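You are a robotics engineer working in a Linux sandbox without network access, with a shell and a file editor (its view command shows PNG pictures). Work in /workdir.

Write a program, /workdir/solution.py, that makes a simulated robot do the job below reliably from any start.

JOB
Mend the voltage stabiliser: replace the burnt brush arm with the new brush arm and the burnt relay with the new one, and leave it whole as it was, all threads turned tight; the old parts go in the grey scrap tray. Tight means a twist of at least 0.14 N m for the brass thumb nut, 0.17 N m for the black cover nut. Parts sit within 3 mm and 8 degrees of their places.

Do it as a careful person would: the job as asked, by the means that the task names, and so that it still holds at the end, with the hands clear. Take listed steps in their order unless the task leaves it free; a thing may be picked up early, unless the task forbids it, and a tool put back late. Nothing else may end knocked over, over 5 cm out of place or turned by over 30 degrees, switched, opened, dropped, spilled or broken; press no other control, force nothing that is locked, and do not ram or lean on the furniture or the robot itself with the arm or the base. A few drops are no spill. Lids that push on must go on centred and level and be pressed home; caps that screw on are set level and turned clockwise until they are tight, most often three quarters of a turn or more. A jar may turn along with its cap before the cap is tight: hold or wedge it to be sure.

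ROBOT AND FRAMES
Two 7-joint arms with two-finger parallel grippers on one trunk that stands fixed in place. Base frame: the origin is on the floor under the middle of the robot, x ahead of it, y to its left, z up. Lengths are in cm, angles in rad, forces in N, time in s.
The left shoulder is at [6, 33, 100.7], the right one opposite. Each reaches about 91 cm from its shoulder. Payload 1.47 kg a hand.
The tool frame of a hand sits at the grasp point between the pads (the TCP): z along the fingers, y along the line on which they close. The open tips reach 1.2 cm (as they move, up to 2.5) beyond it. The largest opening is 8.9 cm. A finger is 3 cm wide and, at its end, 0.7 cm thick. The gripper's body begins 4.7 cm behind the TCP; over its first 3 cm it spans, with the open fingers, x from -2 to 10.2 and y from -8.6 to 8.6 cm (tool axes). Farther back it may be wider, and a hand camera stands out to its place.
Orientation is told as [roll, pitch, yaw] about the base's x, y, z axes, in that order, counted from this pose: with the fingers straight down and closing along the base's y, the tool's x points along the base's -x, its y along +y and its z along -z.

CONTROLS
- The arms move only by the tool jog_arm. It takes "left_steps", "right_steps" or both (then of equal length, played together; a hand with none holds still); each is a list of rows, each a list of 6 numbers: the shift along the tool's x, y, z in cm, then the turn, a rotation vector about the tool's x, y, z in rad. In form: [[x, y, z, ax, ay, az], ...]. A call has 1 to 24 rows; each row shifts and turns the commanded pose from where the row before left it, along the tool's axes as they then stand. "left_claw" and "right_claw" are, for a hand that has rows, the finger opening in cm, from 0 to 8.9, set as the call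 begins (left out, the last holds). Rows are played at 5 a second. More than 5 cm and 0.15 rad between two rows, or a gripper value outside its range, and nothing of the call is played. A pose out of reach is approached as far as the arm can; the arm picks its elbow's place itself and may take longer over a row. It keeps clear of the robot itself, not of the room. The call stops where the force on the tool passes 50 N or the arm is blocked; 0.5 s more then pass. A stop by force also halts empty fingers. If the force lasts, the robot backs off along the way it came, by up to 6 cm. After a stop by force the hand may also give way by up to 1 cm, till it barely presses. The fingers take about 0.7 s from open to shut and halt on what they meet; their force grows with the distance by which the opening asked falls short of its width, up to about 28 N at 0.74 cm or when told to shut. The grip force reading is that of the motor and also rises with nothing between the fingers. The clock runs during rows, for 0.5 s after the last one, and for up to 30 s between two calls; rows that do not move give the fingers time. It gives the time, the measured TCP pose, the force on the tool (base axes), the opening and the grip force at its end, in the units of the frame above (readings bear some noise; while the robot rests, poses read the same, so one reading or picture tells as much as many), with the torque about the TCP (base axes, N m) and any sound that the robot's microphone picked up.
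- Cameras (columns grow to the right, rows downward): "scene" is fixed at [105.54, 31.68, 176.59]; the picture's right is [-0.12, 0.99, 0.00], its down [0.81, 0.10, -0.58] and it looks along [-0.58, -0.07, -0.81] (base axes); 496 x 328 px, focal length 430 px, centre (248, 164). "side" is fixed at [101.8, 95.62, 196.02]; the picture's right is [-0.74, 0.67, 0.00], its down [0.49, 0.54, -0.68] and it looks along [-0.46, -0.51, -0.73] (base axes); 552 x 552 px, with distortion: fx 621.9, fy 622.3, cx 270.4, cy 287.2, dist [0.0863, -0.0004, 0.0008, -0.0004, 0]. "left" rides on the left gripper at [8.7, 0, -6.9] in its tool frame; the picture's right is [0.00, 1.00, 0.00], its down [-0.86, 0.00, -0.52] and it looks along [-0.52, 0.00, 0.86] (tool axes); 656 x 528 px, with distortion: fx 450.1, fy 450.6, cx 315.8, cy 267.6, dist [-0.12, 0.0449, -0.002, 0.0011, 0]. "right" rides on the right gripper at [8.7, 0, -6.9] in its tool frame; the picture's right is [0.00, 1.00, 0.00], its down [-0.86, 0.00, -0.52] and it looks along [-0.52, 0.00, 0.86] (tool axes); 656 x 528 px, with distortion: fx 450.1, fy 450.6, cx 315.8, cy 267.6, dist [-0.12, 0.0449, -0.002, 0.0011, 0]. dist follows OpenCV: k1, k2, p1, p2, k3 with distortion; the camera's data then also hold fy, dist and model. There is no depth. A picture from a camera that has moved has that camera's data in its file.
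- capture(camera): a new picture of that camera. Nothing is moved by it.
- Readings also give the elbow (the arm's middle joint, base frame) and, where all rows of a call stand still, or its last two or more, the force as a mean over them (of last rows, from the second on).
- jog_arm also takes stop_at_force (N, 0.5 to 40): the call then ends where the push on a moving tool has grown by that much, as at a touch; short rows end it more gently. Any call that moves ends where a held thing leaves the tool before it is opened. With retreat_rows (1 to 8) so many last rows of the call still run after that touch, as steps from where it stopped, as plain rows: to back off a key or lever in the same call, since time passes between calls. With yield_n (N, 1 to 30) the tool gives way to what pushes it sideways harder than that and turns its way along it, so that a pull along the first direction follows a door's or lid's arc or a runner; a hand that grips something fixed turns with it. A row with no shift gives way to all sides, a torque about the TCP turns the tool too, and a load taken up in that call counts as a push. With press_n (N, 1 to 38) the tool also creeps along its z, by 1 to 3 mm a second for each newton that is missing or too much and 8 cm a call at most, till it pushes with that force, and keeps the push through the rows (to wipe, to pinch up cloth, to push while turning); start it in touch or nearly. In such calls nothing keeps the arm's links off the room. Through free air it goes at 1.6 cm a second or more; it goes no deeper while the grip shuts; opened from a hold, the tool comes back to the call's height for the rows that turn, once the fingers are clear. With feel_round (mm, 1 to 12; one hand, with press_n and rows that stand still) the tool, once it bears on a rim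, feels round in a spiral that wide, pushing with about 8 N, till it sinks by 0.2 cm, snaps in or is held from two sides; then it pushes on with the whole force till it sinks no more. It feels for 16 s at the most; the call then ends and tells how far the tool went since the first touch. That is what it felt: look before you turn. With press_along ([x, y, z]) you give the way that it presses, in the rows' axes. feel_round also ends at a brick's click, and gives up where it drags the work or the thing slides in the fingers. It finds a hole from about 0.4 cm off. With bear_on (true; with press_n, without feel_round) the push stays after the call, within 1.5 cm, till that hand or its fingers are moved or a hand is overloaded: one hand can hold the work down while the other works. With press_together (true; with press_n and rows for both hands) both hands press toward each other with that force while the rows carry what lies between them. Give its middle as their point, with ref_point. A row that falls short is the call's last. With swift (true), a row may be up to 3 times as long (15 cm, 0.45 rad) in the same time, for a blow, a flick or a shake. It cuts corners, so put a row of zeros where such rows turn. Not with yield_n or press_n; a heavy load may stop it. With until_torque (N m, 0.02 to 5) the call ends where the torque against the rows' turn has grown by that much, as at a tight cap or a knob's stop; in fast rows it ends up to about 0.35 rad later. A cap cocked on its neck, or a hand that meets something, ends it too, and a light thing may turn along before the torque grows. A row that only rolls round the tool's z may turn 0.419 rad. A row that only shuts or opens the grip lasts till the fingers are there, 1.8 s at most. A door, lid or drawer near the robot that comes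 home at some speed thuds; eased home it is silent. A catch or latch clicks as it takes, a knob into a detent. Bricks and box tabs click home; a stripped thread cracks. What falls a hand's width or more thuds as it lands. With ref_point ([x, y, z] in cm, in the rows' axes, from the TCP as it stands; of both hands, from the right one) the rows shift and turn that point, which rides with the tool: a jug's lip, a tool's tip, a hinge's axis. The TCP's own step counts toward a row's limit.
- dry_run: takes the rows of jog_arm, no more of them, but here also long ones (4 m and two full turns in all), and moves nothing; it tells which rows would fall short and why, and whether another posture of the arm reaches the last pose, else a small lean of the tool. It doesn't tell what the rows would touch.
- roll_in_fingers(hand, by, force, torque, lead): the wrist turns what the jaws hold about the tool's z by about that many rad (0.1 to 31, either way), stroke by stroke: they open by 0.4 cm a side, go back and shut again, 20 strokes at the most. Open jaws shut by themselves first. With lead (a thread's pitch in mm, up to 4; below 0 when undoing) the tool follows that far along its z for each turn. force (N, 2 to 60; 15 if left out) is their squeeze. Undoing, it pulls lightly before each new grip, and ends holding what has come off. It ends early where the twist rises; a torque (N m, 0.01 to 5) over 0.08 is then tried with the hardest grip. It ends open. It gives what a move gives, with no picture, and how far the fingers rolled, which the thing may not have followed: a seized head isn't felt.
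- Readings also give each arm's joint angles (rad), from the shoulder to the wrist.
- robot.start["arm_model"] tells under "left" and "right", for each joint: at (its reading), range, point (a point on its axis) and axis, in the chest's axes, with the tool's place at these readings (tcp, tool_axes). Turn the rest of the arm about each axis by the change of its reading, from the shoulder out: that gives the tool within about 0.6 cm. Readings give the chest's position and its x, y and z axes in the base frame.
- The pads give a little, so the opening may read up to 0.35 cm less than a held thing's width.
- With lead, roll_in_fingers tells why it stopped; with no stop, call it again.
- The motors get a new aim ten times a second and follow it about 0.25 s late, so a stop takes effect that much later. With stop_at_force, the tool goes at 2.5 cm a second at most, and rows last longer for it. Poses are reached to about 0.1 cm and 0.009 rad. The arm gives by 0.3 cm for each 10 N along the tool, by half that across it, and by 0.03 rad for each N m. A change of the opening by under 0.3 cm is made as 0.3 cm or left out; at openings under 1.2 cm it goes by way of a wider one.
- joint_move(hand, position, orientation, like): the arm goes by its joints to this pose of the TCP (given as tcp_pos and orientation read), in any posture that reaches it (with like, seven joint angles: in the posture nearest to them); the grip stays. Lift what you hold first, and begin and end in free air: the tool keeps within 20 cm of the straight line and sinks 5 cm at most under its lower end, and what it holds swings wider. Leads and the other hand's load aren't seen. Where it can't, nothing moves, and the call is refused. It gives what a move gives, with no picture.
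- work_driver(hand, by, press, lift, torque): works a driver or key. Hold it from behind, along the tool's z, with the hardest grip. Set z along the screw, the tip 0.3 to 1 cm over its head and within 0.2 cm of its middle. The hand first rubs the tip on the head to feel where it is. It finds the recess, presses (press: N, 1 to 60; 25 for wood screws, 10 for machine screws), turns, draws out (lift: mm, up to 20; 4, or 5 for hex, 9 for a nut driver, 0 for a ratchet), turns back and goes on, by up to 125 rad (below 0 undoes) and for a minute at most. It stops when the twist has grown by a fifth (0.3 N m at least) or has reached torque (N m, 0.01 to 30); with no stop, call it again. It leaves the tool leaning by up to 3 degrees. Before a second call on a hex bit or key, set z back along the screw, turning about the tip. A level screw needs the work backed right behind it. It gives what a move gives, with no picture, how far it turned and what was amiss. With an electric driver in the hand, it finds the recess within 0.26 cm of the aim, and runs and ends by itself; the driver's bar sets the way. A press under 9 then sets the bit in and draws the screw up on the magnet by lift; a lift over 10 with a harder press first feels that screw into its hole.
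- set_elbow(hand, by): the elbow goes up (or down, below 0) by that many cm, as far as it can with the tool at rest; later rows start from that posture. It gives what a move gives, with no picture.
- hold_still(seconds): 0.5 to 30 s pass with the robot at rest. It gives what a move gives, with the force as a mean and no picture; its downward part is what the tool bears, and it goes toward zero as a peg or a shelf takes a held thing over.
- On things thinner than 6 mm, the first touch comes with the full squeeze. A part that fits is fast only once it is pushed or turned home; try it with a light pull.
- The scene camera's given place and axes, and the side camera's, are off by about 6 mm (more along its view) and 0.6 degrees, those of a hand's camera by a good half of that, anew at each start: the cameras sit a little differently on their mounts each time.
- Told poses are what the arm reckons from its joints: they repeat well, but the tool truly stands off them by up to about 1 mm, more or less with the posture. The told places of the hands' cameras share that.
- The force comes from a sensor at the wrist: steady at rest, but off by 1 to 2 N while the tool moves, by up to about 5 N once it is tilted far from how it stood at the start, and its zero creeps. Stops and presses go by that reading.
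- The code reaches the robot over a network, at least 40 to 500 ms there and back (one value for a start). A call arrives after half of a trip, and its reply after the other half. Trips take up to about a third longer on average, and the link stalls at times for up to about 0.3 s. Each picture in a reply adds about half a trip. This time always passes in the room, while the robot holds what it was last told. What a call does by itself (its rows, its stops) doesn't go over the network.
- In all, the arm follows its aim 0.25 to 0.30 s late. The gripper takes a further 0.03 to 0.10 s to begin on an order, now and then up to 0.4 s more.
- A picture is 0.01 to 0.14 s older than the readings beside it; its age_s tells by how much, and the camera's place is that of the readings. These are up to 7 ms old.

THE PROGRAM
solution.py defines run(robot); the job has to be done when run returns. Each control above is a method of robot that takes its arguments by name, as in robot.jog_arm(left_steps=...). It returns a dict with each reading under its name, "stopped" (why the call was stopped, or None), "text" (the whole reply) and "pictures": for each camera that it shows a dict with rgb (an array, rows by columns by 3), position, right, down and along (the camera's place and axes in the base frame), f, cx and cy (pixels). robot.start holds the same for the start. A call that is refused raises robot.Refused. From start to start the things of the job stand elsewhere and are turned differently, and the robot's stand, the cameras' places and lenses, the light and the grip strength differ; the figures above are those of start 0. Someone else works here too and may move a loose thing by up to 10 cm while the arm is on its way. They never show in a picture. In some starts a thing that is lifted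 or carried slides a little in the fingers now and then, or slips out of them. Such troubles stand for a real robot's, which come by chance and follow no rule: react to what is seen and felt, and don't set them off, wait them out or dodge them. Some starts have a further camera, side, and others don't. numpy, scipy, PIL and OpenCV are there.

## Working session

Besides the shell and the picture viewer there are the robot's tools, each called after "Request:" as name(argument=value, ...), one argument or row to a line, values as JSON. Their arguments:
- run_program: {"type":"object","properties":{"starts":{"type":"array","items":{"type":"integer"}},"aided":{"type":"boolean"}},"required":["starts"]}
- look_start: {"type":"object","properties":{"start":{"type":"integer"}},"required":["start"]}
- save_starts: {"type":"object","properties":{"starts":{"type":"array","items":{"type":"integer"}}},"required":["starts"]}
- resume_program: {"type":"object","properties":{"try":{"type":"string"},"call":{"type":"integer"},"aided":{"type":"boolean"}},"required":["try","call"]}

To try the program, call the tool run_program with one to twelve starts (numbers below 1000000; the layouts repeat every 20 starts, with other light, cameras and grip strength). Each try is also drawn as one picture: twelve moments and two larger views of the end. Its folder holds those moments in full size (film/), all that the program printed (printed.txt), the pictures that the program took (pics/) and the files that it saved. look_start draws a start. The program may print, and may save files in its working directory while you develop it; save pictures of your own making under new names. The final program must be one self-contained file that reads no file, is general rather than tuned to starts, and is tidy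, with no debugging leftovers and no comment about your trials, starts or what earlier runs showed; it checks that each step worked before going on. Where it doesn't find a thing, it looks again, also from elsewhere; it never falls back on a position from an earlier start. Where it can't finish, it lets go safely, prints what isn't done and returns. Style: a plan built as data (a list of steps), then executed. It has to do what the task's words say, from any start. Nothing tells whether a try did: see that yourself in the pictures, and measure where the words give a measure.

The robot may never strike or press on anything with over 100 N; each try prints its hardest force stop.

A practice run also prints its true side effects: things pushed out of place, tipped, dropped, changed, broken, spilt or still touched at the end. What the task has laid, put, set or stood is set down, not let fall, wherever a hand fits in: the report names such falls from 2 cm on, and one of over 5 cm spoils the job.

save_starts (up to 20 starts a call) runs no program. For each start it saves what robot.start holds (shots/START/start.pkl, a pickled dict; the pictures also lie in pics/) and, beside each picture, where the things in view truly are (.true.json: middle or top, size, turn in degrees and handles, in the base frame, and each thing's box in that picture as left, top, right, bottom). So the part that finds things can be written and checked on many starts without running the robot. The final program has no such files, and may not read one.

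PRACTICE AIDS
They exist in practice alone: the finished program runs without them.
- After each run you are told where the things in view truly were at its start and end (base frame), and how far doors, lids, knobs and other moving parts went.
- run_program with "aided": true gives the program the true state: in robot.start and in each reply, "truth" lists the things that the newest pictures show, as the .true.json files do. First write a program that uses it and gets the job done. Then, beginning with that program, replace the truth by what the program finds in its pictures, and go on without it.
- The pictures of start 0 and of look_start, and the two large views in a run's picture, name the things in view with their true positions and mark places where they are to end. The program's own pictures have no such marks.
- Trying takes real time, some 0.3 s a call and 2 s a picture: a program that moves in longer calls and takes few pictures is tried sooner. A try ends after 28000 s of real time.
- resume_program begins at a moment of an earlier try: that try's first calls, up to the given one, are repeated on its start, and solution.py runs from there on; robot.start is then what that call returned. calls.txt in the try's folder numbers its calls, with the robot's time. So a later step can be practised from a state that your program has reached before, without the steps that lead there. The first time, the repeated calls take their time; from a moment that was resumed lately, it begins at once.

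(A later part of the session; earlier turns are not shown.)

```bash
cd /workdir; wc -l src/*; cat src/a_head.py src/c_things.py src/d_hand.py
```

```text
  163 src/a_head.py
  462 src/b_vision.py
  121 src/c_things.py
  194 src/d_hand.py
  113 src/d_room.py
  325 src/e_bench.py
  612 src/f_job.py
 1990 total
"""Mends the voltage stabiliser: a new brush arm and a new relay, the burnt ones in the scrap tray.

The left hand does the work and measures everything by fitting edge models to the pictures of its
camera. The right hand holds the chassis down while the relay is pulled. Lengths are in cm.
"""
from collections import namedtuple
from functools import lru_cache, partial
from itertools import islice

import cv2
import numpy as np
from scipy.ndimage import gaussian_filter1d
from scipy.spatial.transform import Rotation


class Trouble(Exception):
    """A step did not go as planned."""


# ---------------------------------------------------------------- frames and kinematics

UP = np.array([0.0, 0.0, 1.0])
DOWN = np.diag([-1.0, 1.0, -1.0])  # the tool's axes with the fingers straight down


def rot(v):
    """The rotation matrix of a rotation vector."""
    return cv2.Rodrigues(np.asarray(v, float))[0]


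def rotvec(R):
    return Rotation.from_matrix(R).as_rotvec()


def rot_z(a):
    c, s = np.cos(a), np.sin(a)
    return np.array([[c, -s, 0], [s, c, 0], [0, 0, 1.0]])


def wrap(a, period=2 * np.pi):
    return (a + period / 2) % period - period / 2


def length(v):
    return float(np.linalg.norm(v))


def unit(v):
    return np.asarray(v, float) / length(v)


class Pose:
    """A rigid frame: its origin p and its axes R."""

    def __init__(self, p, R=None):
        self.p = np.array(p, float)
        self.R = np.eye(3) if R is None else np.array(R, float)

    def __matmul__(self, other):
        if isinstance(other, Pose):
            return Pose(self @ other.p, self.R @ other.R)
        return np.asarray(other, float) @ self.R.T + self.p

    def inverse(self):
        return Pose(-self.R.T @ self.p, self.R.T)

    def shifted(self, by):
        return Pose(self.p + by, self.R)

    def raised(self, by):
        return self.shifted([0, 0, by])

    def at_height(self, z):
        return self.raised(z - self.p[2])

    def turned(self, yaw):
        """The frame after a turn about the vertical through its origin."""
        return Pose(self.p, rot_z(yaw) @ self.R)

    def nudged(self, step):
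        """The frame after a shift and a turn along its own axes."""
        return Pose(self @ step[:3], self.R @ rot(step[3:]))

    def away(self, other):
        """The level distance to another frame."""
        return length((self.p - other.p)[:2])

    @property
    def yaw(self):
        return np.arctan2(self.R[1, 0], self.R[0, 0])

    @property
    def tilt(self):
        return np.arccos(np.clip(self.R[2, 2], -1, 1))


def upright(x, y, z, yaw=0.0):
    return Pose([x, y, z], rot_z(yaw))


def pointing_down(x, y, z, yaw=0.0):
    """A tool pose with the fingers straight down; its camera looks towards `yaw`."""
    return Pose([x, y, z], rot_z(yaw) @ DOWN)


def leaning(bearing, tilt, roll=0.0):
    """Tool axes with the fingers tilted out of the vertical towards a bearing."""
    return rot_z(bearing) @ rot([0, -tilt, 0]) @ DOWN @ rot_z(roll)


class Linkage:
    """Kinematics of one arm, from the robot's own arm model."""

    def __init__(self, model, chest):
        self.at = np.array(model["at"])
        self.limits = np.array(model["range"])
        self.points = np.array(model["point"]) + chest
        self.axes = np.array(model["axis"])
        self.axes /= np.linalg.norm(self.axes, axis=1)[:, None]
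        self.tcp = np.array(model["tcp"]) + chest
        self.tool = np.array(model["tool_axes"]).T
        self.shoulder = self.points[0]
        self.sign = np.sign(self.axes[0, 2])

    def forward(self, q):
        R, t, points, axes = np.eye(3), np.zeros(3), [], []
        for p, a, d in zip(self.points, self.axes, np.asarray(q) - self.at):
            points.append(R @ p + t)
            axes.append(R @ a)
            step = rot(a * d)
            t = t + R @ (p - step @ p)
            R = R @ step
        return R @ self.tcp + t, R @ self.tool, np.array(points), np.array(axes)

    def bearing(self, p):
        return np.arctan2(p[1] - self.shoulder[1], p[0] - self.shoulder[0])

    def solve(self, pose):
        """Joint angles for a pose with the elbow up, or None where there are none."""
        p, R = pose.p, pose.R
        bearing = self.bearing(p - 24.7 * R[:, 2])
        lean = np.arctan2(R[:, 2] @ rot_z(bearing)[:, 0], -R[2, 2])
        q = np.array([self.sign * bearing, 0.3, 0, 1.9, 0, 1.1 - lean, 0])
        _, now, _, axes = self.forward(q)
        q[6] = np.arctan2(np.cross(now[:, 0], R[:, 0]) @ axes[6], now[:, 0] @ R[:, 0])
        free = [0, 1, 3, 4, 5, 6]
        for _ in range(40):
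            at, now, points, axes = self.forward(q)
            error = np.r_[(p - at) / 30, cv2.Rodrigues(R @ now.T)[0].ravel()]
            if np.abs(error).max() < 5e-4:
                q[6] = wrap(q[6])
                return q
            J = np.c_[np.cross(axes, at - points) / 30, axes][free].T
            q[free] += np.clip(np.linalg.solve(J.T @ J + 1e-4 * np.eye(6), J.T @ error), -0.4, 0.4)
            q[3] = np.clip(q[3], 0.5, 3.1)
        return None

    def ease(self, pose):
        """How far the joints stay from their limits, and the elbow from straight; below 0: out of reach."""
        q = self.solve(pose)
        if q is None:
            return -1.0
        return min((q - self.limits[:, 0]).min(), (self.limits[:, 1] - q).min(), q[3] - 0.5)


# ---------------------------------------------------------------- the things of the job


class Shape:
    """The model of a thing. Its frame lies at its foot, with x along its long side.

    `solids` are convex sets of points that enclose it; of a part, the first is the one to be held.
    `size` is its radius, `cue` its material, and it looks the same after a turn by `period` (0: after any).
    `rests` are the ways in which a part may come to lie, and `aim` is where it is best held.
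    """

    def __init__(self, edges, marks, solids, size, period, cue="", rests=(np.eye(3),), aim=None):
        self.edges, self.marks, self.solids, self.size, self.period = edges, marks, solids, size, period
        self.cue, self.rests = cue, rests
        self.points = np.concatenate(solids)
        self.low, self.high = solids[0].min(0), solids[0].max(0)
        self.middle = (self.low + self.high) / 2
        self.aim = self.middle if aim is None else np.array(aim, float)


WALL_TOP, COVER_TOP, STUD_TOP = 8.8, 9.0, 10.2
HUB = (-2.6, 0.4)  # the middle of the coil, on the chassis
PITCH = 0.1
ON_SIDE, ON_END, ON_TOP = rot([np.pi / 2, 0, 0]), rot([0, np.pi / 2, 0]), rot([np.pi, 0, 0])


def nut_shape(radius, height, cue):
    holes = on_face(UP, circle(0, 0, height, 0.27, count=16)) + on_face(-UP, circle(0, 0, 0, 0.27, count=16))
    return Shape(Samples(*drum_ridges(radius, height, cue, 32), *holes),
                 Samples(*halo(drum_ridges(radius, height, cue, 10), 0.4, 0.45)),
                 [drum(0, 0, (0, height), radius)], 1.8, 0, cue, (np.eye(3), ON_SIDE))


def arm_shape(cue):
    body = (-0.9, 4), (-0.8, 0.8), (0, 1)
    top = on_face(UP, *rectangle((2.1, 3.8), (-0.3, 0.3), 1.02, "yellow", gap=0.12),
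                  circle(0, 0, 1, 0.27, count=12), circle(1.2, 0, 1, 0.21, count=12))
    underside = on_face(-UP, circle(0, 0, 0, 0.27, count=12), circle(1.2, 0, 0, 0.21, count=12))
    strip = spots("yellow", [(2.4, 0, 1), (3, 0, 1), (3.5, 0, 1)], UP)
    return Shape(Samples(*box_ridges(body, cue, 0.2), *top, *underside),
                 Samples(*halo(box_ridges(body, cue, 1.2), 0.3, 0.6), strip),
                 [block(*body, 1), block((3, 3.7), (-0.3, 0.3), (-0.6, 0))], 2.5, 2 * np.pi, cue,
                 (np.eye(3), ON_TOP, ON_SIDE, ON_SIDE.T, ON_END.T), (0.7, 0, 0.5))


def relay_shape(cue):
    body = (-1.4, 1.4), (-1.05, 1.05), (0, 3.3)
    return Shape(Samples(*box_ridges(body, cue, 0.17)), Samples(*halo(box_ridges(body, cue, 1), 0.35, 0.6)),
                 [block(*body, 1), block((-0.75, 0.75), (-0.3, 0.3), (-0.8, 0))], 2.4, np.pi, cue,
                 (np.eye(3), ON_SIDE, ON_END))


def tray_shape(half_x, half_y, height, cue):
    x, y = np.array([-half_x, half_x]), np.array([-half_y, half_y])
    edges = Samples(*rectangle(x, y, height, cue, -1, 0.3, 1), *rectangle(x, y, 0.1, "", 1, 0.6, 1),
                    *rectangle(x + [0.3, -0.3], y + [0.3, -0.3], height, "", 1, 0.6, 1))
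    marks = Samples(*rectangle(x * 0.82, y * 0.82, height / 2, cue, gap=3),
                    *[piece for other in ("-" + cue, "wood") for z, facing in ((height, -1), (0, 1))
                      for piece in rectangle(x * 1.18, y * 1.18, z, other, facing, 3)])
    rims = [block(x, s * (half_y - np.array([0, 0.7])), (0, height)) for s in (1, -1)]
    rims += [block(s * (half_x - np.array([0, 0.7])), y, (0, height)) for s in (1, -1)]
    return Shape(edges, marks, [block(x, y, (0, 0.35)), *rims], 8.5, np.pi)


def cover_shape():
    x, y = (-8.55, 8.55), (-6.1, 6.1)
    skirts = [edge((8.55 * e, *a), (8.55 * e, *b), out, "red", (e, 0, 0), 0.6) for e in (1, -1)
              for a, b, out in (((-6.1, 0.8), (6.1, 0.8), (0, 0, -1)), ((-6.1, 1), (-6.1, 8.5), (0, -1, 0)),
                                ((6.1, 1), (6.1, 8.5), (0, 1, 0)))]
    edges = Samples(*rectangle(x, y, COVER_TOP, "red", -1, 0.3, 0.3),
                    *rectangle(x, y, COVER_TOP, "", 1, 0.4, 0.3), *skirts)
    marks = Samples(*rectangle((-7.4, 7.4), (-5, 5), COVER_TOP, "red", gap=3),
                    *[spots("red", [(8.55 * e, -5, 2), (8.55 * e, 5, 2)], (e, 0, 0)) for e in (1, -1)],
                    spots("cool", [(-2.5, 0, 12), (0, 0, 12), (2.5, 0, 12)]),
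                    *rectangle((-9.7, 9.7), (-7.2, 7.2), COVER_TOP, "-red", -1, 3),
                    spots("-red", [(a, b, COVER_TOP) for a in (-6, 0, 6) for b in (-7.2, 7.2)]))
    solids = [block((-4.2, 4.2), (-0.7, 0.7), (9.8, 12), 2), block(x, y, (WALL_TOP, COVER_TOP), 2),
              *[block((8.55 * e,), y, (0.8, COVER_TOP), 2) for e in (1, -1)]]
    return Shape(edges, marks, solids, 7.0, np.pi, "red")


def chassis_shape():
    x, sides = (-8.2, 8.2), ((-6, -5.7), (5.7, 6))
    walls = [block(x, y, (0, WALL_TOP)) for y in sides]
    screens = walls + [block((-5.8, 0.6), (-2.8, 3.6), (0, 4.9))]
    rims = [piece for y in sides for piece in rectangle(x, y, WALL_TOP, "white", gap=0.7)]
    ends = [edge((8.19 * e, *a), (8.19 * e, *b), (e, 0, 0), "white", (-e, 0, 0), 0.45) for e in (1, -1)
            for a, b in (((-5.7, 0.84), (5.7, 0.84)), ((-5.7, 1), (-5.7, WALL_TOP)), ((5.7, 1), (5.7, WALL_TOP)))]
    board = rectangle((2.2, 7.75), (-3.2, 2.8), 1.26, "green", gap=0.4)
    coil = [circle(*HUB, 5.01, 2.88, count=40), circle(*HUB, 5.53, 1.7, "", -1)]
    marks = Samples(circle(*HUB, 5, 3.3, "brown", count=10),
                    spots("green", [(7.2, 2.2, 1.26), (5.5, 2.2, 1.26), (7.3, -2.8, 1.26)]),
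                    spots("white", [(a, b, 7.5) for a in (-7, -3.5, 0, 3.5, 7) for b in (-5.69, 5.69)]),
                    *rectangle((-9.4, 9.4), (-7, 7), WALL_TOP, "-white", -1, 3), solids=screens)
    solids = [block(x, (-6, 6), (0, 0.85)), *walls, block((2.2, 7.75), (-3.2, 2.8), (0, 1.4)),
              block((3.2, 6.35), (-2, 0.4), (0, 3.3)), drum(3, 1.9, (0, 2.7), 0.45),
              drum(*HUB, (0, 5), 4.05, 24), drum(*HUB, (0, 5.55), 1.7), drum(*HUB, (0, 7.65), 0.25),
              *[drum(7 * s, 4 * s, (0, z), r) for s in (1, -1) for z, r in ((WALL_TOP, 0.5), (STUD_TOP, 0.25))]]
    return Shape(Samples(*rims, *ends, *board, *coil, solids=screens), marks, solids, 7.0, 2 * np.pi)


BLACK_NUT = nut_shape(1.17, 1.6, "cool")
SHAPES = {"cover": cover_shape(), "chassis": chassis_shape(),
          "spares tray": tray_shape(5.5, 7, 1.6, "green"), "scrap tray": tray_shape(6.5, 5.5, 2.8, "cool"),
          "first cover nut": BLACK_NUT, "second cover nut": BLACK_NUT, "brass nut": nut_shape(1.08, 1.5, "brass"),
          "burnt arm": arm_shape("soot"), "new arm": arm_shape("white"),
          "burnt relay": relay_shape("brown"), "new relay": relay_shape("yellow")}

# Where the parts belong on the chassis, and how far above that they first meet a stud or the socket.
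Seat = namedtuple("Seat", "pose entry")
ARM_SEAT, RELAY_SEAT = Seat(upright(*HUB, 5.6), 2.05), Seat(upright(4.8, -0.8, 3.3), 0.8)
SEATS = {"cover": Seat(upright(0, 0, 0), 1.4), "brass nut": Seat(upright(*HUB, 6.6), 1.05),
         "first cover nut": Seat(upright(7, 4, COVER_TOP), 1.2),
         "second cover nut": Seat(upright(-7, -4, COVER_TOP), 1.2),
         "burnt arm": ARM_SEAT, "new arm": ARM_SEAT, "burnt relay": RELAY_SEAT, "new relay": RELAY_SEAT}

# The blocks that the new parts stand on in their tray, in the parts' frames.
HOLDERS = {"new arm": block((-0.9, 2.7), (-1.05, 1.05), (-1, 0)),
           "new relay": block((-1.8, 1.8), (-1.4, 1.4), (-1.3, -0.8))}


# ---------------------------------------------------------------- a hand

STILL = [0.0] * 6
ARM_SPAN = 71.0  # from the shoulder to the wrist, with the elbow still bent
STROKE = 2.6  # how far the wrist rolls to either side
GIVE = np.array([0.025, 0.025, 0.04])  # how far the arm gives for each newton
LENS = Pose([8.7, 0, -6.9], rot([0, -0.5433, 0]) @ rot_z(np.pi / 2))  # a hand's camera in the tool's frame


class Hand:
    """One arm with its gripper and its camera."""

    def __init__(self, robot, side):
        self.robot, self.side = robot, side
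        self.linkage = Linkage(robot.start["arm_model"][side], np.array(robot.start["chest position"]))
        self.mount = np.zeros(6)
        self.offset = np.zeros(3)  # from the tool's reading to where the camera's place puts the tool
        self.load = 0.0  # the width of what it holds
        self.aim = None  # the commanded pose, while it bears on something
        self.rest = np.zeros(3)  # what the force reads in free air
        self.read(robot.start)
        self.gain = finger_gain(View(robot.start["pictures"][side]).hide_fingers(self.pose, self.opening))

    def read(self, reply):
        """Takes in a reply, and tells why its call was stopped, if it was."""
        own = {key[len(self.side) + 1:]: value for key, value in reply.items() if key.startswith(self.side + "_")}
        axes = Rotation.from_euler("xyz", own["orientation"]).as_matrix() @ DOWN
        self.pose = Pose(own["tcp_pos"] + self.offset, axes)
        self.force = np.array(own.get("mean force", own["contact_force"]))
        self.opening = own["width"]
        self.twist = self.linkage.sign * own["joint angles"][6]
        stopped = reply.get("stopped")
        if self.load and (self.opening < self.load - 0.5 or "left the tool" in (stopped or "")):
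            raise Trouble("the part slipped from the fingers")
        return stopped

    def view(self):
        """A new picture, with the hand's own fingers left out."""
        view = View(self.robot.capture(camera=self.side)["pictures"][self.side], self.mount, self.gain)
        tool = view.told @ LENS.inverse()
        self.offset = self.offset + tool.p - self.pose.p
        self.pose = tool
        return view.hide_fingers(tool, self.opening)

    def overreach(self, pose):
        """By how much a pose lies beyond the arm's comfortable reach."""
        return length(pose @ [0, 0, -24.7] - self.linkage.shoulder) - ARM_SPAN

    def within_reach(self, pose):
        """The pose, drawn towards the shoulder as far as it has to be."""
        inward = -0.25 * rot_z(self.linkage.bearing(pose.p))[:, 0]
        for _ in range(200):
            if self.overreach(pose) > 0:
                pose = pose.shifted(inward)
        return pose

    def twist_at(self, pose):
        """How far the wrist is rolled, clockwise, at a pose whose fingers point about down."""
        return wrap(self.linkage.bearing(pose.p) - np.arctan2(pose.R[0, 1] * -1, pose.R[1, 1]) + np.pi)

    def down_at(self, p, twist=0.0):
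        """The pose with the fingers straight down and the wrist rolled by `twist`."""
        return pointing_down(*p, self.linkage.bearing(p) + np.pi - twist)

    def over(self, p, distance, twist=0.0):
        """The pose that points at a place from a distance, leaning outwards as far as it must to reach."""
        for tilt in np.radians(np.arange(0, 61, 5)):
            R = leaning(self.linkage.bearing(p), tilt, np.pi + twist)
            pose = Pose(p - distance * R[:, 2], R)
            if self.overreach(pose) <= 0:
                break
        return self.within_reach(pose)

    def jog(self, rows, claw=None, **options):
        """Plays rows, and tells why they were stopped, if they were."""
        if claw is not None:
            options[self.side + "_claw"] = float(claw)
        rows = np.asarray(rows, float).tolist()
        for first in range(0, len(rows), 24):
            stopped = self.read(self.robot.jog_arm(**{self.side + "_steps": rows[first:first + 24]}, **options))
            if stopped:
                return stopped
        return None

    def way_to(self, goal, pace):
        """Poses along a straight line, with the wrist rolling the way for which it has room."""
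        start = self.pose
        change = start.R.T @ goal.R
        roll = np.arctan2(change[1, 0] - change[0, 1], change[0, 0] + change[1, 1])
        if length(rotvec(change)) > 0.5:
            joints = self.linkage.solve(goal)
            twist = self.twist_at(goal) if joints is None else self.linkage.sign * joints[6]
            spin = twist - self.twist - wrap(self.linkage.bearing(goal.p) - self.linkage.bearing(start.p))
            roll = spin + wrap(roll - spin)
        swing = rotvec(change @ rot_z(-roll))
        count = int(max(length(goal.p - start.p) / pace, np.hypot(roll, length(swing)) / 0.14)) + 1
        return [Pose(start.p + s * (goal.p - start.p), start.R @ rot(s * swing) @ rot_z(s * roll))
                for s in np.linspace(0, 1, count + 1)]

    def follow(self, way, claw=None, **options):
        steps = [a.inverse() @ b for a, b in zip(way, way[1:])]
        return self.jog([np.r_[step.p, rotvec(step.R)] for step in steps] + [STILL] * (not options), claw, **options)

    def arrive(self, way, claw=None):
        """Follows a way through free air, and makes up for a small miss of its end."""
        stopped = self.follow(way, claw)
        if not stopped and 0.4 < length(way[-1].p - self.pose.p) < 3:
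            stopped = self.follow(self.way_to(way[-1], 1.0))
        if stopped or length(way[-1].p - self.pose.p) > 1.5:
            raise Trouble(f"the {self.side} hand did not get through")

    def move(self, goal, claw=None, pace=3.0):
        self.arrive(self.way_to(goal, pace), claw)

    def swing(self, goal):
        """Goes to a pose by the joints, ending with the elbow up."""
        joints = self.linkage.solve(goal)
        if joints is None:
            raise Trouble(f"the {self.side} hand cannot reach its place")
        orientation = Rotation.from_matrix(goal.R @ DOWN).as_euler("xyz")
        if self.read(self.robot.joint_move(hand=self.side, position=(goal.p - self.offset).tolist(),
                                           orientation=orientation.tolist(), like=joints.tolist())):
            raise Trouble(f"the {self.side} hand did not get through")

    def feel(self, goal, force=3.0, pace=0.12):
        """Goes straight towards a pose until it meets something, and tells whether it did."""
        return self.follow(self.way_to(goal, pace), stop_at_force=force) is not None

    def settle(self, goal):
        """Works off what is left of the way to a pose."""
        for gain in (1.0, 0.7, 0.6):
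            step = self.pose.inverse() @ goal
            turn = rotvec(step.R)
            if length(step.p) > 0.07 or length(turn) > 0.007:
                self.jog([gain * np.r_[step.p, turn]])

    def claw(self, opening):
        self.jog([STILL], opening)

    def rise(self, by):
        """A row that goes straight up."""
        return np.r_[by * self.pose.R[2], 0, 0, 0]

    def roll(self, angle, lead=0.0, then=(), **options):
        """Rolls clockwise about the fingers' axis, advancing by `lead` for each turn."""
        count = int(abs(angle) / 0.415) + 1
        row = [0, 0, lead * angle / count / (2 * np.pi), 0, 0, angle / count]
        return self.jog([row] * count + list(then), **options)

    def press(self, force, seconds=1.0, **options):
        """Pushes straight down with a force."""
        self.jog([STILL] * int(5 * seconds), press_n=force, press_along=(-self.pose.R[2]).tolist(), **options)

    def bear(self, force, floor=-np.inf):
        """Pushes down from a touch, step by step up to a force or down to a height, and keeps pushing.

        The arm gives sideways under a load, so each step also steers against drift and sideways force.
        """
        self.aim = start = self.pose
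        for _ in range(30):
            if self.push[2] > force or self.pose.p[2] < floor:
                break
            drift = self.pose.inverse() @ start.at_height(self.pose.p[2])
            row = 0.7 * np.r_[drift.p, rotvec(drift.R)]
            row[:3] += (GIVE * self.push * [1, 1, 0] - 0.2 * UP) @ self.pose.R
            self.aim = self.aim.nudged(row)
            if self.jog([row, STILL, STILL, STILL]):
                self.aim = None
                break

    def relax(self):
        """Takes back the push of `bear`."""
        aim, self.aim = self.aim, None
        if aim:
            self.follow([aim, self.pose])

    def tare(self):
        """Notes what the force reads at rest and in free air."""
        self.jog([STILL] * 3)
        self.rest = self.force

    @property
    def push(self):
        """The force with which something pushes on the tool."""
        return self.force - self.rest

    def ease_off(self):
        """Gives way until the tool bears hardly more than it did in free air."""
        for _ in range(3):
            excess = np.r_[self.push[:2], max(self.push[2] - 1, 0)]
            if length(excess / [2.5, 2.5, 1]) > 1:
                self.jog([np.r_[GIVE * excess @ self.pose.R, 0, 0, 0], STILL, STILL, STILL])
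```

```bash
cd /workdir; cat src/d_room.py src/e_bench.py
```

```text
# ---------------------------------------------------------------- room for the hand


class Relief:
    """The height of the bench and of what stands on it, as a map."""

    CORNER, CELL, CELLS = np.array([10.0, -70.0]), 0.1, np.array([900, 1900])

    def __init__(self, bench, solids):
        self.bench, self.solids, self.maps = bench, sorted(solids, key=lambda solid: solid[:, 2].max()), {}

    def cells(self, points):
        return np.clip((points[:, :2] - self.CORNER) / self.CELL + 0.5, 0, self.CELLS - 1).astype(np.int32)

    def under(self, points, margin):
        """The greatest height within a margin of each point."""
        if margin not in self.maps:
            heights = self.maps[margin] = np.full(self.CELLS, self.bench, np.float32)
            for solid in self.solids:
                outline, top = cv2.convexHull(self.cells(solid)[:, ::-1].copy()), float(solid[:, 2].max())
                cv2.fillConvexPoly(heights, outline, top)
                cv2.polylines(heights, [outline], True, top, max(1, round(2 * margin / self.CELL)))
        return self.maps[margin][tuple(self.cells(points).T)]

    def gap(self, points, margin):
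        """How far some points could sink before they met anything."""
        return float((points[:, 2] - self.under(points, margin)).min())

    def room(self, tool, grip):
        """How far the hand could sink at a pose, with its fingers anywhere between shut on a part and open."""
        fingers, body = hand_points(grip.width, grip.opening)
        return min(self.gap(tool @ fingers, 0.15), self.gap(tool @ body, 0.9) - 0.3)


@lru_cache(maxsize=None)
def hand_points(width, opening):
    """Points, in the tool's frame, on the fingers and on the rest of the hand."""
    tip, inner, outer = tip_reach(width), width / 2, opening / 2
    fingers, body = [], [block((-2.3, 2.3), (-5.1, 5.1), (-8, -4.6), 1.3), drum(0, 0, np.arange(-20, -8, 1.3), 5, 24),
                         block((7, 10.7), (-2.5, 2.5), (-9.5, -6.2), 1.3), block((-5.5, 7), (-1.8, 1.8), (-8,), 1.3)]
    for side in (-1, 1):
        fingers += [block((-1.5, 1.5), side * np.array([inner + 0.1, outer + out]), tip - np.array(back), 0.45)
                    for out, back in ((0.7, (0, 1.1)), (1.2, (1.1, 3.8)), (2.0, (3.8, 5)))]
        body += [block((-1.3, 1.3), side * np.array([inner + 1, outer + 3.5]), (tip - 5,), 1.3),
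                 block((-1, 1), side * np.array([3, 5.3 + 0.43 * opening]), (-8, -3.3 - 0.2 * width), 1.3)]
    return np.concatenate(fingers), np.concatenate(body)


# A way to hold a part: the tool's pose in the part's frame, the part's width there, and the opening around it.
Grip = namedtuple("Grip", "pose width opening cost")


def grip_from_above(shape, height, yaw=0.0):
    """The upright grip with the finger tips at a height on a part; its camera looks towards `yaw`."""
    width = float(np.abs(rot_z(yaw)[:2, 1]) @ (shape.high - shape.low)[:2])
    return Grip(pointing_down(*shape.aim[:2], height + tip_reach(width), yaw), width, width + 1.1, 0.0)


def pinches(shape, up):
    """The level lines along which the fingers can close on a part: direction, width and the points they may meet."""
    extent = shape.high - shape.low
    inside = np.stack(np.meshgrid(*[np.linspace(-0.45, 0.45, 8)] * 3), -1).reshape(-1, 3) * extent
    lines = [(axis, axis @ extent, inside * (1 - axis)) for axis in np.eye(3)]
    if shape.period == 0:
        lines = [(spoke, extent[0], inside * UP) for spoke in spokes(16, 0)[:8]] + lines[2:]
    return [(axis, round(float(width), 2), np.unique(face, axis=0) + shape.middle)
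            for axis, width, face in lines if abs(axis @ up) < 0.4 and width < 6]


def grips(shape, part):
    """The ways to hold a part that lies at a pose, best first."""
    up, found = part.R[2], []
    ground = (shape.solids[0] @ up).min()
    aside, depth = (a.ravel() for a in np.meshgrid([0, -0.5, 0.5, -1, 1, -1.4, 1.4],
                                                   [0.6, 0.5, 0.4, 0.28, 0.1, -0.15, -0.45]))
    for axis, width, face in pinches(shape, up):
        centre = shape.aim + axis * (axis @ (shape.middle - shape.aim))
        for y, tilt in ((y, tilt) for y in (axis, -axis) for tilt in np.radians(np.arange(-40, 65, 8))):
            z = rot(tilt * y) @ unit(y * (y @ up) - up)
            R = np.c_[np.cross(y, z), y, z]
            local = (face - centre) @ R
            covered = ((np.abs(local[:, 0] + aside[:, None]) < 1.5) & (local[:, 2] < depth[:, None])).mean(1)
            tips = centre + depth[:, None] * z - aside[:, None] * R[:, 0]
            lowest = tips @ up - 1.5 * abs(R[:, 0] @ up) - (width / 2 + 1.2) * abs(y @ up)
            cost = 2 * abs(tilt) + 3 * (1 - covered / max(covered.max(), 0.1)) + 0.5 * np.abs(aside) + 0.08 * width**2
            for k in np.flatnonzero((covered >= 0.24) & (lowest > ground + 0.18)):
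                pose = Pose(tips[k] - tip_reach(width) * z, R)
                found += [Grip(pose, width, width + 1.1, cost[k]), Grip(pose, width, width + 0.6, cost[k] + 0.7)]
    return found


def at_rest(shape, pose, slant=0.09):
    """A fitted pose in the form that the grips expect: a nut's axis pointing up, a near-level face level."""
    if shape.period == 0:
        if pose.R[2, 2] < 0:
            pose = ends_swapped(shape, pose, pose.R[:, 0])
        if pose.tilt > 0.01:
            x = unit(np.cross(UP, pose.R[:, 2]))
            pose = Pose(pose.p, np.c_[x, np.cross(pose.R[:, 2], x), pose.R[:, 2]])
    top = pose.R @ np.where(np.abs(pose.R[2]) == np.abs(pose.R[2]).max(), np.sign(pose.R[2]), 0)
    if top[2] < np.cos(slant):
        return pose
    R = rot(np.cross(top, UP) / np.sinc(np.arccos(min(top[2], 1)) / np.pi)) @ pose.R
    return Pose(pose @ shape.middle - R @ shape.middle, R)


def leeway(shape, up, side):
    """How far a part may lean to a side and still settle with one of its directions up."""
    points = shape.points - shape.middle
    depth = -(points @ up).min()
    return np.arctan2(np.abs(points[points @ up < 0.65 - depth] @ side).max(), depth)


# ---------------------------------------------------------------- what is known of the bench

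BENCH_GUESS = 76.0
GOOD = 0.5  # the grade from which a fit is believed
FIXTURES = ("cover", "chassis", "spares tray", "scrap tray")


class Bench:
    """Where the things are, and the looks and moves of the left hand that keep track of them."""

    def __init__(self, robot):
        self.robot = robot
        self.left, self.right = Hand(robot, "left"), Hand(robot, "right")
        self.level = BENCH_GUESS
        self.at = {}  # where each thing was last seen or put
        self.solids = {name: list(shape.solids) for name, shape in SHAPES.items()}
        self.fitted = {"chassis", "cover", "first cover nut", "second cover nut",
                       "brass nut", "burnt arm", "burnt relay"}
        self.seats = {name: seat.pose for name, seat in SEATS.items()}
        self.astray = set()  # the parts that may have fallen over or away
        self.held, self.grip, self.grasp = None, None, None  # the part in the left hand, and its pose in the tool's frame
        self.grid = np.stack(np.meshgrid(np.arange(15.0, 95), np.arange(-60.0, 110), indexing="ij"), -1)
        self.top, self.bare = None, None  # the cells of the grid that are on the bench, and where its wood is bare
        self.reserved = {}  # the places kept free for things

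    def seat(self, name):
        return self.at["chassis"] @ self.seats[name]

    def middle(self, name):
        return self.at[name] @ SHAPES[name].middle

    def casing(self):
        """What is to be seen of the stabiliser."""
        return "cover" if "cover" in self.fitted else "chassis"

    def update(self, name, pose):
        """Notes a thing's new pose; what is fitted to the stabiliser goes along with it."""
        if name == self.casing():
            change = pose @ self.at[name].inverse()
            self.at.update({other: change @ self.at[other] for other in self.fitted if other in self.at})
        self.at[name] = pose

    def relief(self, without=None):
        """The heights of all things but the part in the hand; of one more, only the body is left out."""
        return Relief(self.level, [pose @ solid for name, pose in self.at.items()
                                   if name != self.held and (name == without or name not in self.astray)
                                   for solid in self.solids[name][name == without:]])

    # ---- moving

    def travel(self, goal, claw=None):
        """Goes to a pose, or to as near above it as is safe, in an arc over what stands in the way."""
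        hand, relief, gap = self.left, self.relief(), 1.2 if self.held else 2.0
        load = self.grasp @ SHAPES[self.held].points if self.held else np.zeros((0, 3))

        def clear(pose, *openings):
            points = np.concatenate([load, *(p for o in openings for p in hand_points(round(o, 1), round(o, 1)))])
            return pose.p[2] + gap - relief.gap(pose @ points, 2.0)

        openings = hand.opening, hand.opening if claw is None else claw
        if clear(hand.pose, *openings) > hand.pose.p[2] + 0.3:
            hand.move(hand.within_reach(hand.pose.at_height(clear(hand.pose, *openings))), pace=1.5)
        way = hand.way_to(hand.within_reach(goal.at_height(max(goal.p[2], clear(goal, *openings)))), 2.8)
        need, index = np.array([clear(pose, *openings) for pose in way]), np.arange(len(way))
        heights = (need - 2.0 * np.maximum(np.abs(index - index[:, None]) - 1, 0)).max(1)
        way = [hand.within_reach(pose.at_height(max(height, pose.p[2]))) for pose, height in zip(way, heights)]
        if way[0].p[2] > hand.pose.p[2] + 1:
            hand.move(way[0], pace=2.0)
        hand.arrive([hand.pose] + way[1:], claw)

    def descend(self, goal, claw=None):
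        """Goes to above a pose, and then warily down to it."""
        self.travel(goal, claw)
        if length(goal.p - self.left.pose.p) > 0.3 and self.left.feel(goal, 7, 0.5):
            raise Trouble("the hand met something on its way down")

    # ---- looking

    def look(self):
        """A picture of the left camera, with the part in the hand left out."""
        view = self.left.view()
        return view.hide(view.tool @ self.grasp @ SHAPES[self.held].points) if self.held else view

    def look_at(self, place, distance, twist=None):
        """A picture from over a place; with no twist given, the wrist stays about as it is."""
        twist = np.clip(self.left.twist, -2, 2) if twist is None else twist
        self.travel(self.left.over(place, distance, twist), None if self.held else 7.0)
        return self.look()

    def sight(self, name, view, span=0.0):
        """Fits a thing in a view, at or within a span of where it was last seen."""
        shape, last = SHAPES[name], self.at[name]
        free = (0, 1, 5) if self.left.mount.any() else (0, 1, 2, 5)
        pose, grade = match([view], shape, around(last, 0.25), free)
        if grade < 0.65 and span:
            elsewhere, rival = spot(view, shape, last, span, free, partial(self.vacant, name))
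            if rival > grade + 0.1:
                pose, grade = elsewhere, rival
        if grade < GOOD:
            return False
        if shape.period == np.pi and pose.R[:, 0] @ last.R[:, 0] < 0:
            pose = ends_swapped(shape, pose, pose.R[:, 2])
        self.update(name, pose.at_height(last.p[2]))
        return True

    def vacant(self, name, places):
        """At which of some places a thing can be: a big one only on the bench, a part not inside another one."""
        if name in FIXTURES:
            cells = np.clip(places[:, :2] - self.grid[0, 0], 0, np.array(self.top.shape) - 1)
            return self.top[tuple(cells.round().astype(int).T)] > 0
        others = set(self.at) - {name, self.held, *self.astray, *self.fitted, *FIXTURES}
        return np.all([np.ones(len(places)), *[np.hypot(*(places - self.middle(o)).T[:2]) > 1.6 for o in others]], 0)

    def find(self, name, twist=None):
        """Looks for a thing from above its last place, and then from elsewhere."""
        if name in self.fitted:
            name = self.casing()
        if name not in self.astray:
            near = 15 if name in FIXTURES else 11
            for distance, turn in ((near, twist), (22, 0.0), (22, 2.1), (22, -2.1))[:4 if name in FIXTURES else 2]:
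                last = self.at[name]
                if self.sight(name, self.look_at(self.aim(name), distance, turn), 13):
                    if self.at[name].away(last) > 1:
                        self.look_round(name)
                        self.sight(name, self.look_at(self.aim(name), near, twist), 2)
                    return
        if name in FIXTURES and name not in self.astray:
            raise Trouble(f"the {name} is not to be seen")
        self.locate(name)

    def aim(self, name):
        """The place to point at for a good view of a thing."""
        return self.at[name] @ [0, 0, 4] if name in ("cover", "chassis") else self.middle(name)

    def look_round(self, name):
        """Checks on the big things beside one that has moved."""
        beside = [other for other in FIXTURES if other not in (name, self.held, *self.astray)
                  and (other not in self.fitted or other == self.casing()) and self.at[other].away(self.at[name]) < 20]
        for other in beside:
            self.sight(other, self.look_at(self.aim(other), 20), 13)

    def locate(self, name):
        """Searches for a part that may lie anywhere and on any side, in wider and wider steps along the bench."""
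        self.astray.add(name)
        self.fitted.discard(name)
        shape, last = SHAPES[name], self.middle(name)
        for shift in ((0, 0), (0, 0), (-6, 16), (-6, -16), (8, 16), (8, -16), (0, 36), (0, -36)):
            centre = np.r_[last[:2] + shift, self.level + 2]
            turn = np.clip(self.left.twist, -0.5, 0.5) + 0.0
            views = [self.look_at(centre, 21, turn + twist) for twist in (0.0, 2.0, -2.0)]
            for other in FIXTURES:
                if other != name and other not in self.fitted - {self.casing()} and length(self.aim(other) - centre) < 16:
                    self.sight(other, views[0], 13)
            pose, grade = self.scan(name, views, centre)
            if grade > 0.3:
                views = [self.look_at(pose @ shape.middle, 12, turn + twist) for twist in (-2.0, 0.0, 2.0)]
                pose, grade = refit(views, shape, pose)
            if grade >= 0.42:
                self.at[name] = at_rest(shape, pose)
                self.astray.discard(name)
                self.note_if_fitted(name)
                return
        raise Trouble(f"the {name} is not to be seen")

    def scan(self, name, views, centre):
        """The best fit of a stray part in some views, lying on whatever is near a centre."""
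        shape, relief = SHAPES[name], self.relief()
        if name == "cover":
            seeds = [Pose(centre).at_height(self.level + z) for z in (-0.8, 1.4)]
            return max((spot(view, shape, seed, 16, range(6)) for view in views for seed in seeds), key=lambda m: m[1])
        places = centre + lattice(15, 0.4, np.arange(-1.6, 11, 0.45))
        lying = (places[:, 2] > relief.under(places, 0) - 0.1) & (places[:, 2] < relief.under(places, 1.2) + shape.size)
        return hunt(views, shape, places[lying & self.vacant(name, places)])

    def note_if_fitted(self, name):
        """Counts a part that has dropped back onto its stud or into its socket as fitted."""
        if name not in self.seats or any(SEATS[other] is SEATS[name] for other in self.fitted & set(SEATS)):
            return
        offset = self.seat(name).inverse() @ self.at[name]
        if length(offset.p[:2]) < 0.5 and offset.tilt < 0.25 and abs(offset.p[2]) < 0.7 * SEATS[name].entry:
            self.fitted.add(name)

    # ---- the first looks

    def survey(self):
        """Finds the stabiliser, the trays and the bare bench."""
        height = BENCH_GUESS + 30
        self.right.swing(pointing_down(44, -20, height, -0.3))
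        views = [self.right.view()]
        self.right.move(self.right_rest())
        self.left.swing(pointing_down(44, 58, height, -0.3))
        views.append(self.left.view())
        for y, yaw in ((30, 0.9), (6, 0.4)):
            self.left.move(pointing_down(48, y, height, yaw))
            views.append(self.left.view())
        views.append(room_view(self.robot.capture(camera="scene")["pictures"]["scene"]))
        self.map_bench(views)
        seed = upright(55, 10, BENCH_GUESS)
        for name in ("cover", "spares tray", "scrap tray"):
            for y in (-5, 20, 45, None):
                pose, grade = max((spot(view, SHAPES[name], seed, 55, (0, 1, 2, 5), partial(self.vacant, name))
                                   for view in views[::-1]), key=lambda m: m[1])
                if grade >= GOOD + 0.05 or y is None:
                    break
                self.left.move(self.left.over(np.array([58, y, BENCH_GUESS]), 32, 1.5))
                views.append(self.left.view())
            if grade < GOOD:
                raise Trouble(f"the {name} is not to be seen")
            self.at[name] = pose.at_height(BENCH_GUESS)
        self.at["chassis"] = self.at["cover"]
        self.at.update({name: self.seat(name) for name in ("first cover nut", "second cover nut")})

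    def map_bench(self, views):
        cells = np.dstack([self.grid, np.full(self.grid.shape[:2], self.level)])
        wood, votes = 0.0, 0.0
        for view in views:
            pixels = view.project(cells)
            seen = view.sees(pixels) & ((cells - view.camera.p) @ view.camera.R[:, 2] > 5)
            wood = wood + seen * view.sample(cv2.GaussianBlur(view.cue("wood"), (0, 0), 2), pixels)
            votes = votes + seen
        self.bare = cv2.medianBlur((wood > 0.4 * np.maximum(votes, 1)).astype(np.uint8), 5)
        broad = cv2.morphologyEx(self.bare, cv2.MORPH_OPEN, np.ones((5, 5)))
        patches = [p for p in cv2.findContours(broad, cv2.RETR_EXTERNAL, 1)[0] if cv2.contourArea(p) > 150]
        if not patches:
            raise Trouble("the bench is not to be seen")
        corners = cv2.boxPoints(cv2.minAreaRect(np.concatenate(patches)))
        self.top = cv2.fillConvexPoly(np.zeros_like(broad), corners.round().astype(np.int32), 1)

    def right_rest(self):
        return pointing_down(28, -52, self.level + 30, 1.2)

    def touch(self, spot_, yaw):
        """Feels with the shut finger tips for a surface near a point, and gives its height."""
        hand = self.left
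        probe = pointing_down(*spot_, yaw).raised(tip_reach(0))
        probe = min(probe, probe.turned(np.pi), key=lambda pose: abs(hand.twist_at(pose)))
        self.descend(probe.raised(1.8), 0)
        if not hand.feel(probe.raised(-1.8), 3, 0.2):
            raise Trouble("the finger tips found nothing to touch")
        touched = hand.pose
        hand.move(touched.raised(0.5))
        hand.feel(touched.raised(-0.4), 3, 0.06)
        return hand.pose.p[2] - tip_reach(0)

    def calibrate(self):
        """Feels for the height of the cover, and corrects the left camera's mount by views of it."""
        hand = self.left
        hand.mount[:] = 0
        self.find("cover", 0.0)
        cover = self.at["cover"]
        spots_ = [cover @ [-s * 2.5, s * 3.6, COVER_TOP] for s in (1, -1)]
        self.level = self.touch(min(spots_, key=lambda p: hand.overreach(pointing_down(*p))), cover.yaw) - COVER_TOP
        rise = self.level - cover.p[2]
        self.at = {name: pose.raised(rise) for name, pose in self.at.items()}
        along, views = rot_z(hand.linkage.bearing(cover.p)), []
        for shift, twist, height in (((0, 0), -2.3, 17), ((0, 0), -0.8, 23), ((0, 0), 0.8, 17), ((0, 0), 2.3, 23),
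                                     ((-6, 6), 1.2, 18), ((-6, -6), -1.2, 18)):
            self.travel(hand.down_at(cover.p + along @ [*shift, rise + height], twist), 8.9)
            views.append(hand.view())
        nuts = [piece for s in (1, -1) for piece in (circle(7 * s, 4 * s, 10.6, 1.17, "-red", -1),
                                                     circle(7 * s, 4 * s, 10.6, 0.27, count=12))]
        edges = Samples(*SHAPES["cover"].edges.pieces, *nuts)
        pose, share, _ = fit(views, edges, self.at["cover"], reaches=(24, 16, 10, 6, 4, 3, 2), calibrate=True)
        if share < 0.6 or length(hand.mount[:3]) > 1.5:
            raise Trouble("the camera's views of the cover do not agree")
        self.update("cover", pose)

    def find_spares(self):
        """Finds the new parts in their tray."""
        self.find("spares tray", 0.0)
        tray = self.at["spares tray"]
        views = [self.look_at(tray.p, 16, twist) for twist in (0.6, -1.5)]
        for name, height in (("new arm", 1.4), ("new relay", 1.7)):
            pose, grade = max((spot(view, SHAPES[name], tray.raised(height), 7) for view in views), key=lambda m: m[1])
            if grade >= GOOD:
                self.at[name] = pose
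                self.solids["spares tray"].append(tray.inverse() @ pose @ HOLDERS[name])
            else:
                self.at[name] = tray
                self.locate(name)
        if self.at["new relay"].R[:, 0] @ self.at["new arm"].R[:, 0] < 0:
            self.at["new relay"] = self.at["new relay"].turned(np.pi)

    def inspect(self):
        """Finds which way round the open chassis stands, and where its parts sit."""
        chassis, shape = self.at["chassis"], SHAPES["chassis"]
        for twist in (None, 2.1, -2.1):
            view = self.look_at(self.aim("chassis"), 17, twist)
            pose, grade = match([view], shape, around(chassis, 0.25) + around(chassis.turned(np.pi), 0.25))
            if grade < GOOD:
                pose, grade = spot(view, shape, chassis, 13)
            if grade >= GOOD:
                break
        else:
            raise Trouble("the open chassis is not to be seen")
        if np.cos(pose.yaw - chassis.yaw) < 0:
            for name in ("cover", "first cover nut", "second cover nut"):
                self.seats[name] = upright(0, 0, 0, np.pi) @ self.seats[name]
        self.at["chassis"] = pose
        self.at.update({name: self.seat(name) for name in ("brass nut", "burnt arm", "burnt relay")})

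    # ---- free places

    def free_places(self, name, footprint):
        """Poses on the bare bench that have room for a footprint, the nearest to the stabiliser first."""
        taken = np.ones_like(self.bare)
        for other, pose in [*self.at.items(), *self.reserved.items()]:
            if other != name or other in self.fitted:
                outline = (pose @ SHAPES[other].points)[:, :2] - self.grid[0, 0]
                cv2.fillConvexPoly(taken, cv2.convexHull(outline[:, ::-1].round().astype(np.int32)), 0)
        inland = cv2.distanceTransform(np.pad(self.bare, 1), cv2.DIST_L2, 5)[1:-1, 1:-1]
        room = np.minimum(inland + 1.5, cv2.distanceTransform(taken, cv2.DIST_L2, 5)) * self.bare
        chassis, shoulder, found = self.at["chassis"], self.left.linkage.shoulder, []
        for turn in (0, 0.5, -0.5, 1, -1, np.pi / 2)[:6 if len(footprint) > 1 else 1]:
            cells = np.argwhere(room > 4)
            spread = (footprint @ rot_z(chassis.yaw + turn).T)[:, :2].round().astype(int)
            covered = np.clip(cells[:, None] + spread, 0, np.array(room.shape) - 1)
            for cell, least in zip(cells, room[covered[..., 0], covered[..., 1]].min(1)):
                pose = upright(*self.grid[tuple(cell)], self.level, chassis.yaw + turn)
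                radius = length((pose.p - shoulder)[:2])
                if least > 4 and 36 < radius < 65:
                    found.append((pose.away(chassis) + 6 * max(8.5 - least, 0) + 4 * abs(turn) + max(45 - radius, 0), pose))
        return [pose for _, pose in sorted(found, key=lambda f: f[0])]
```

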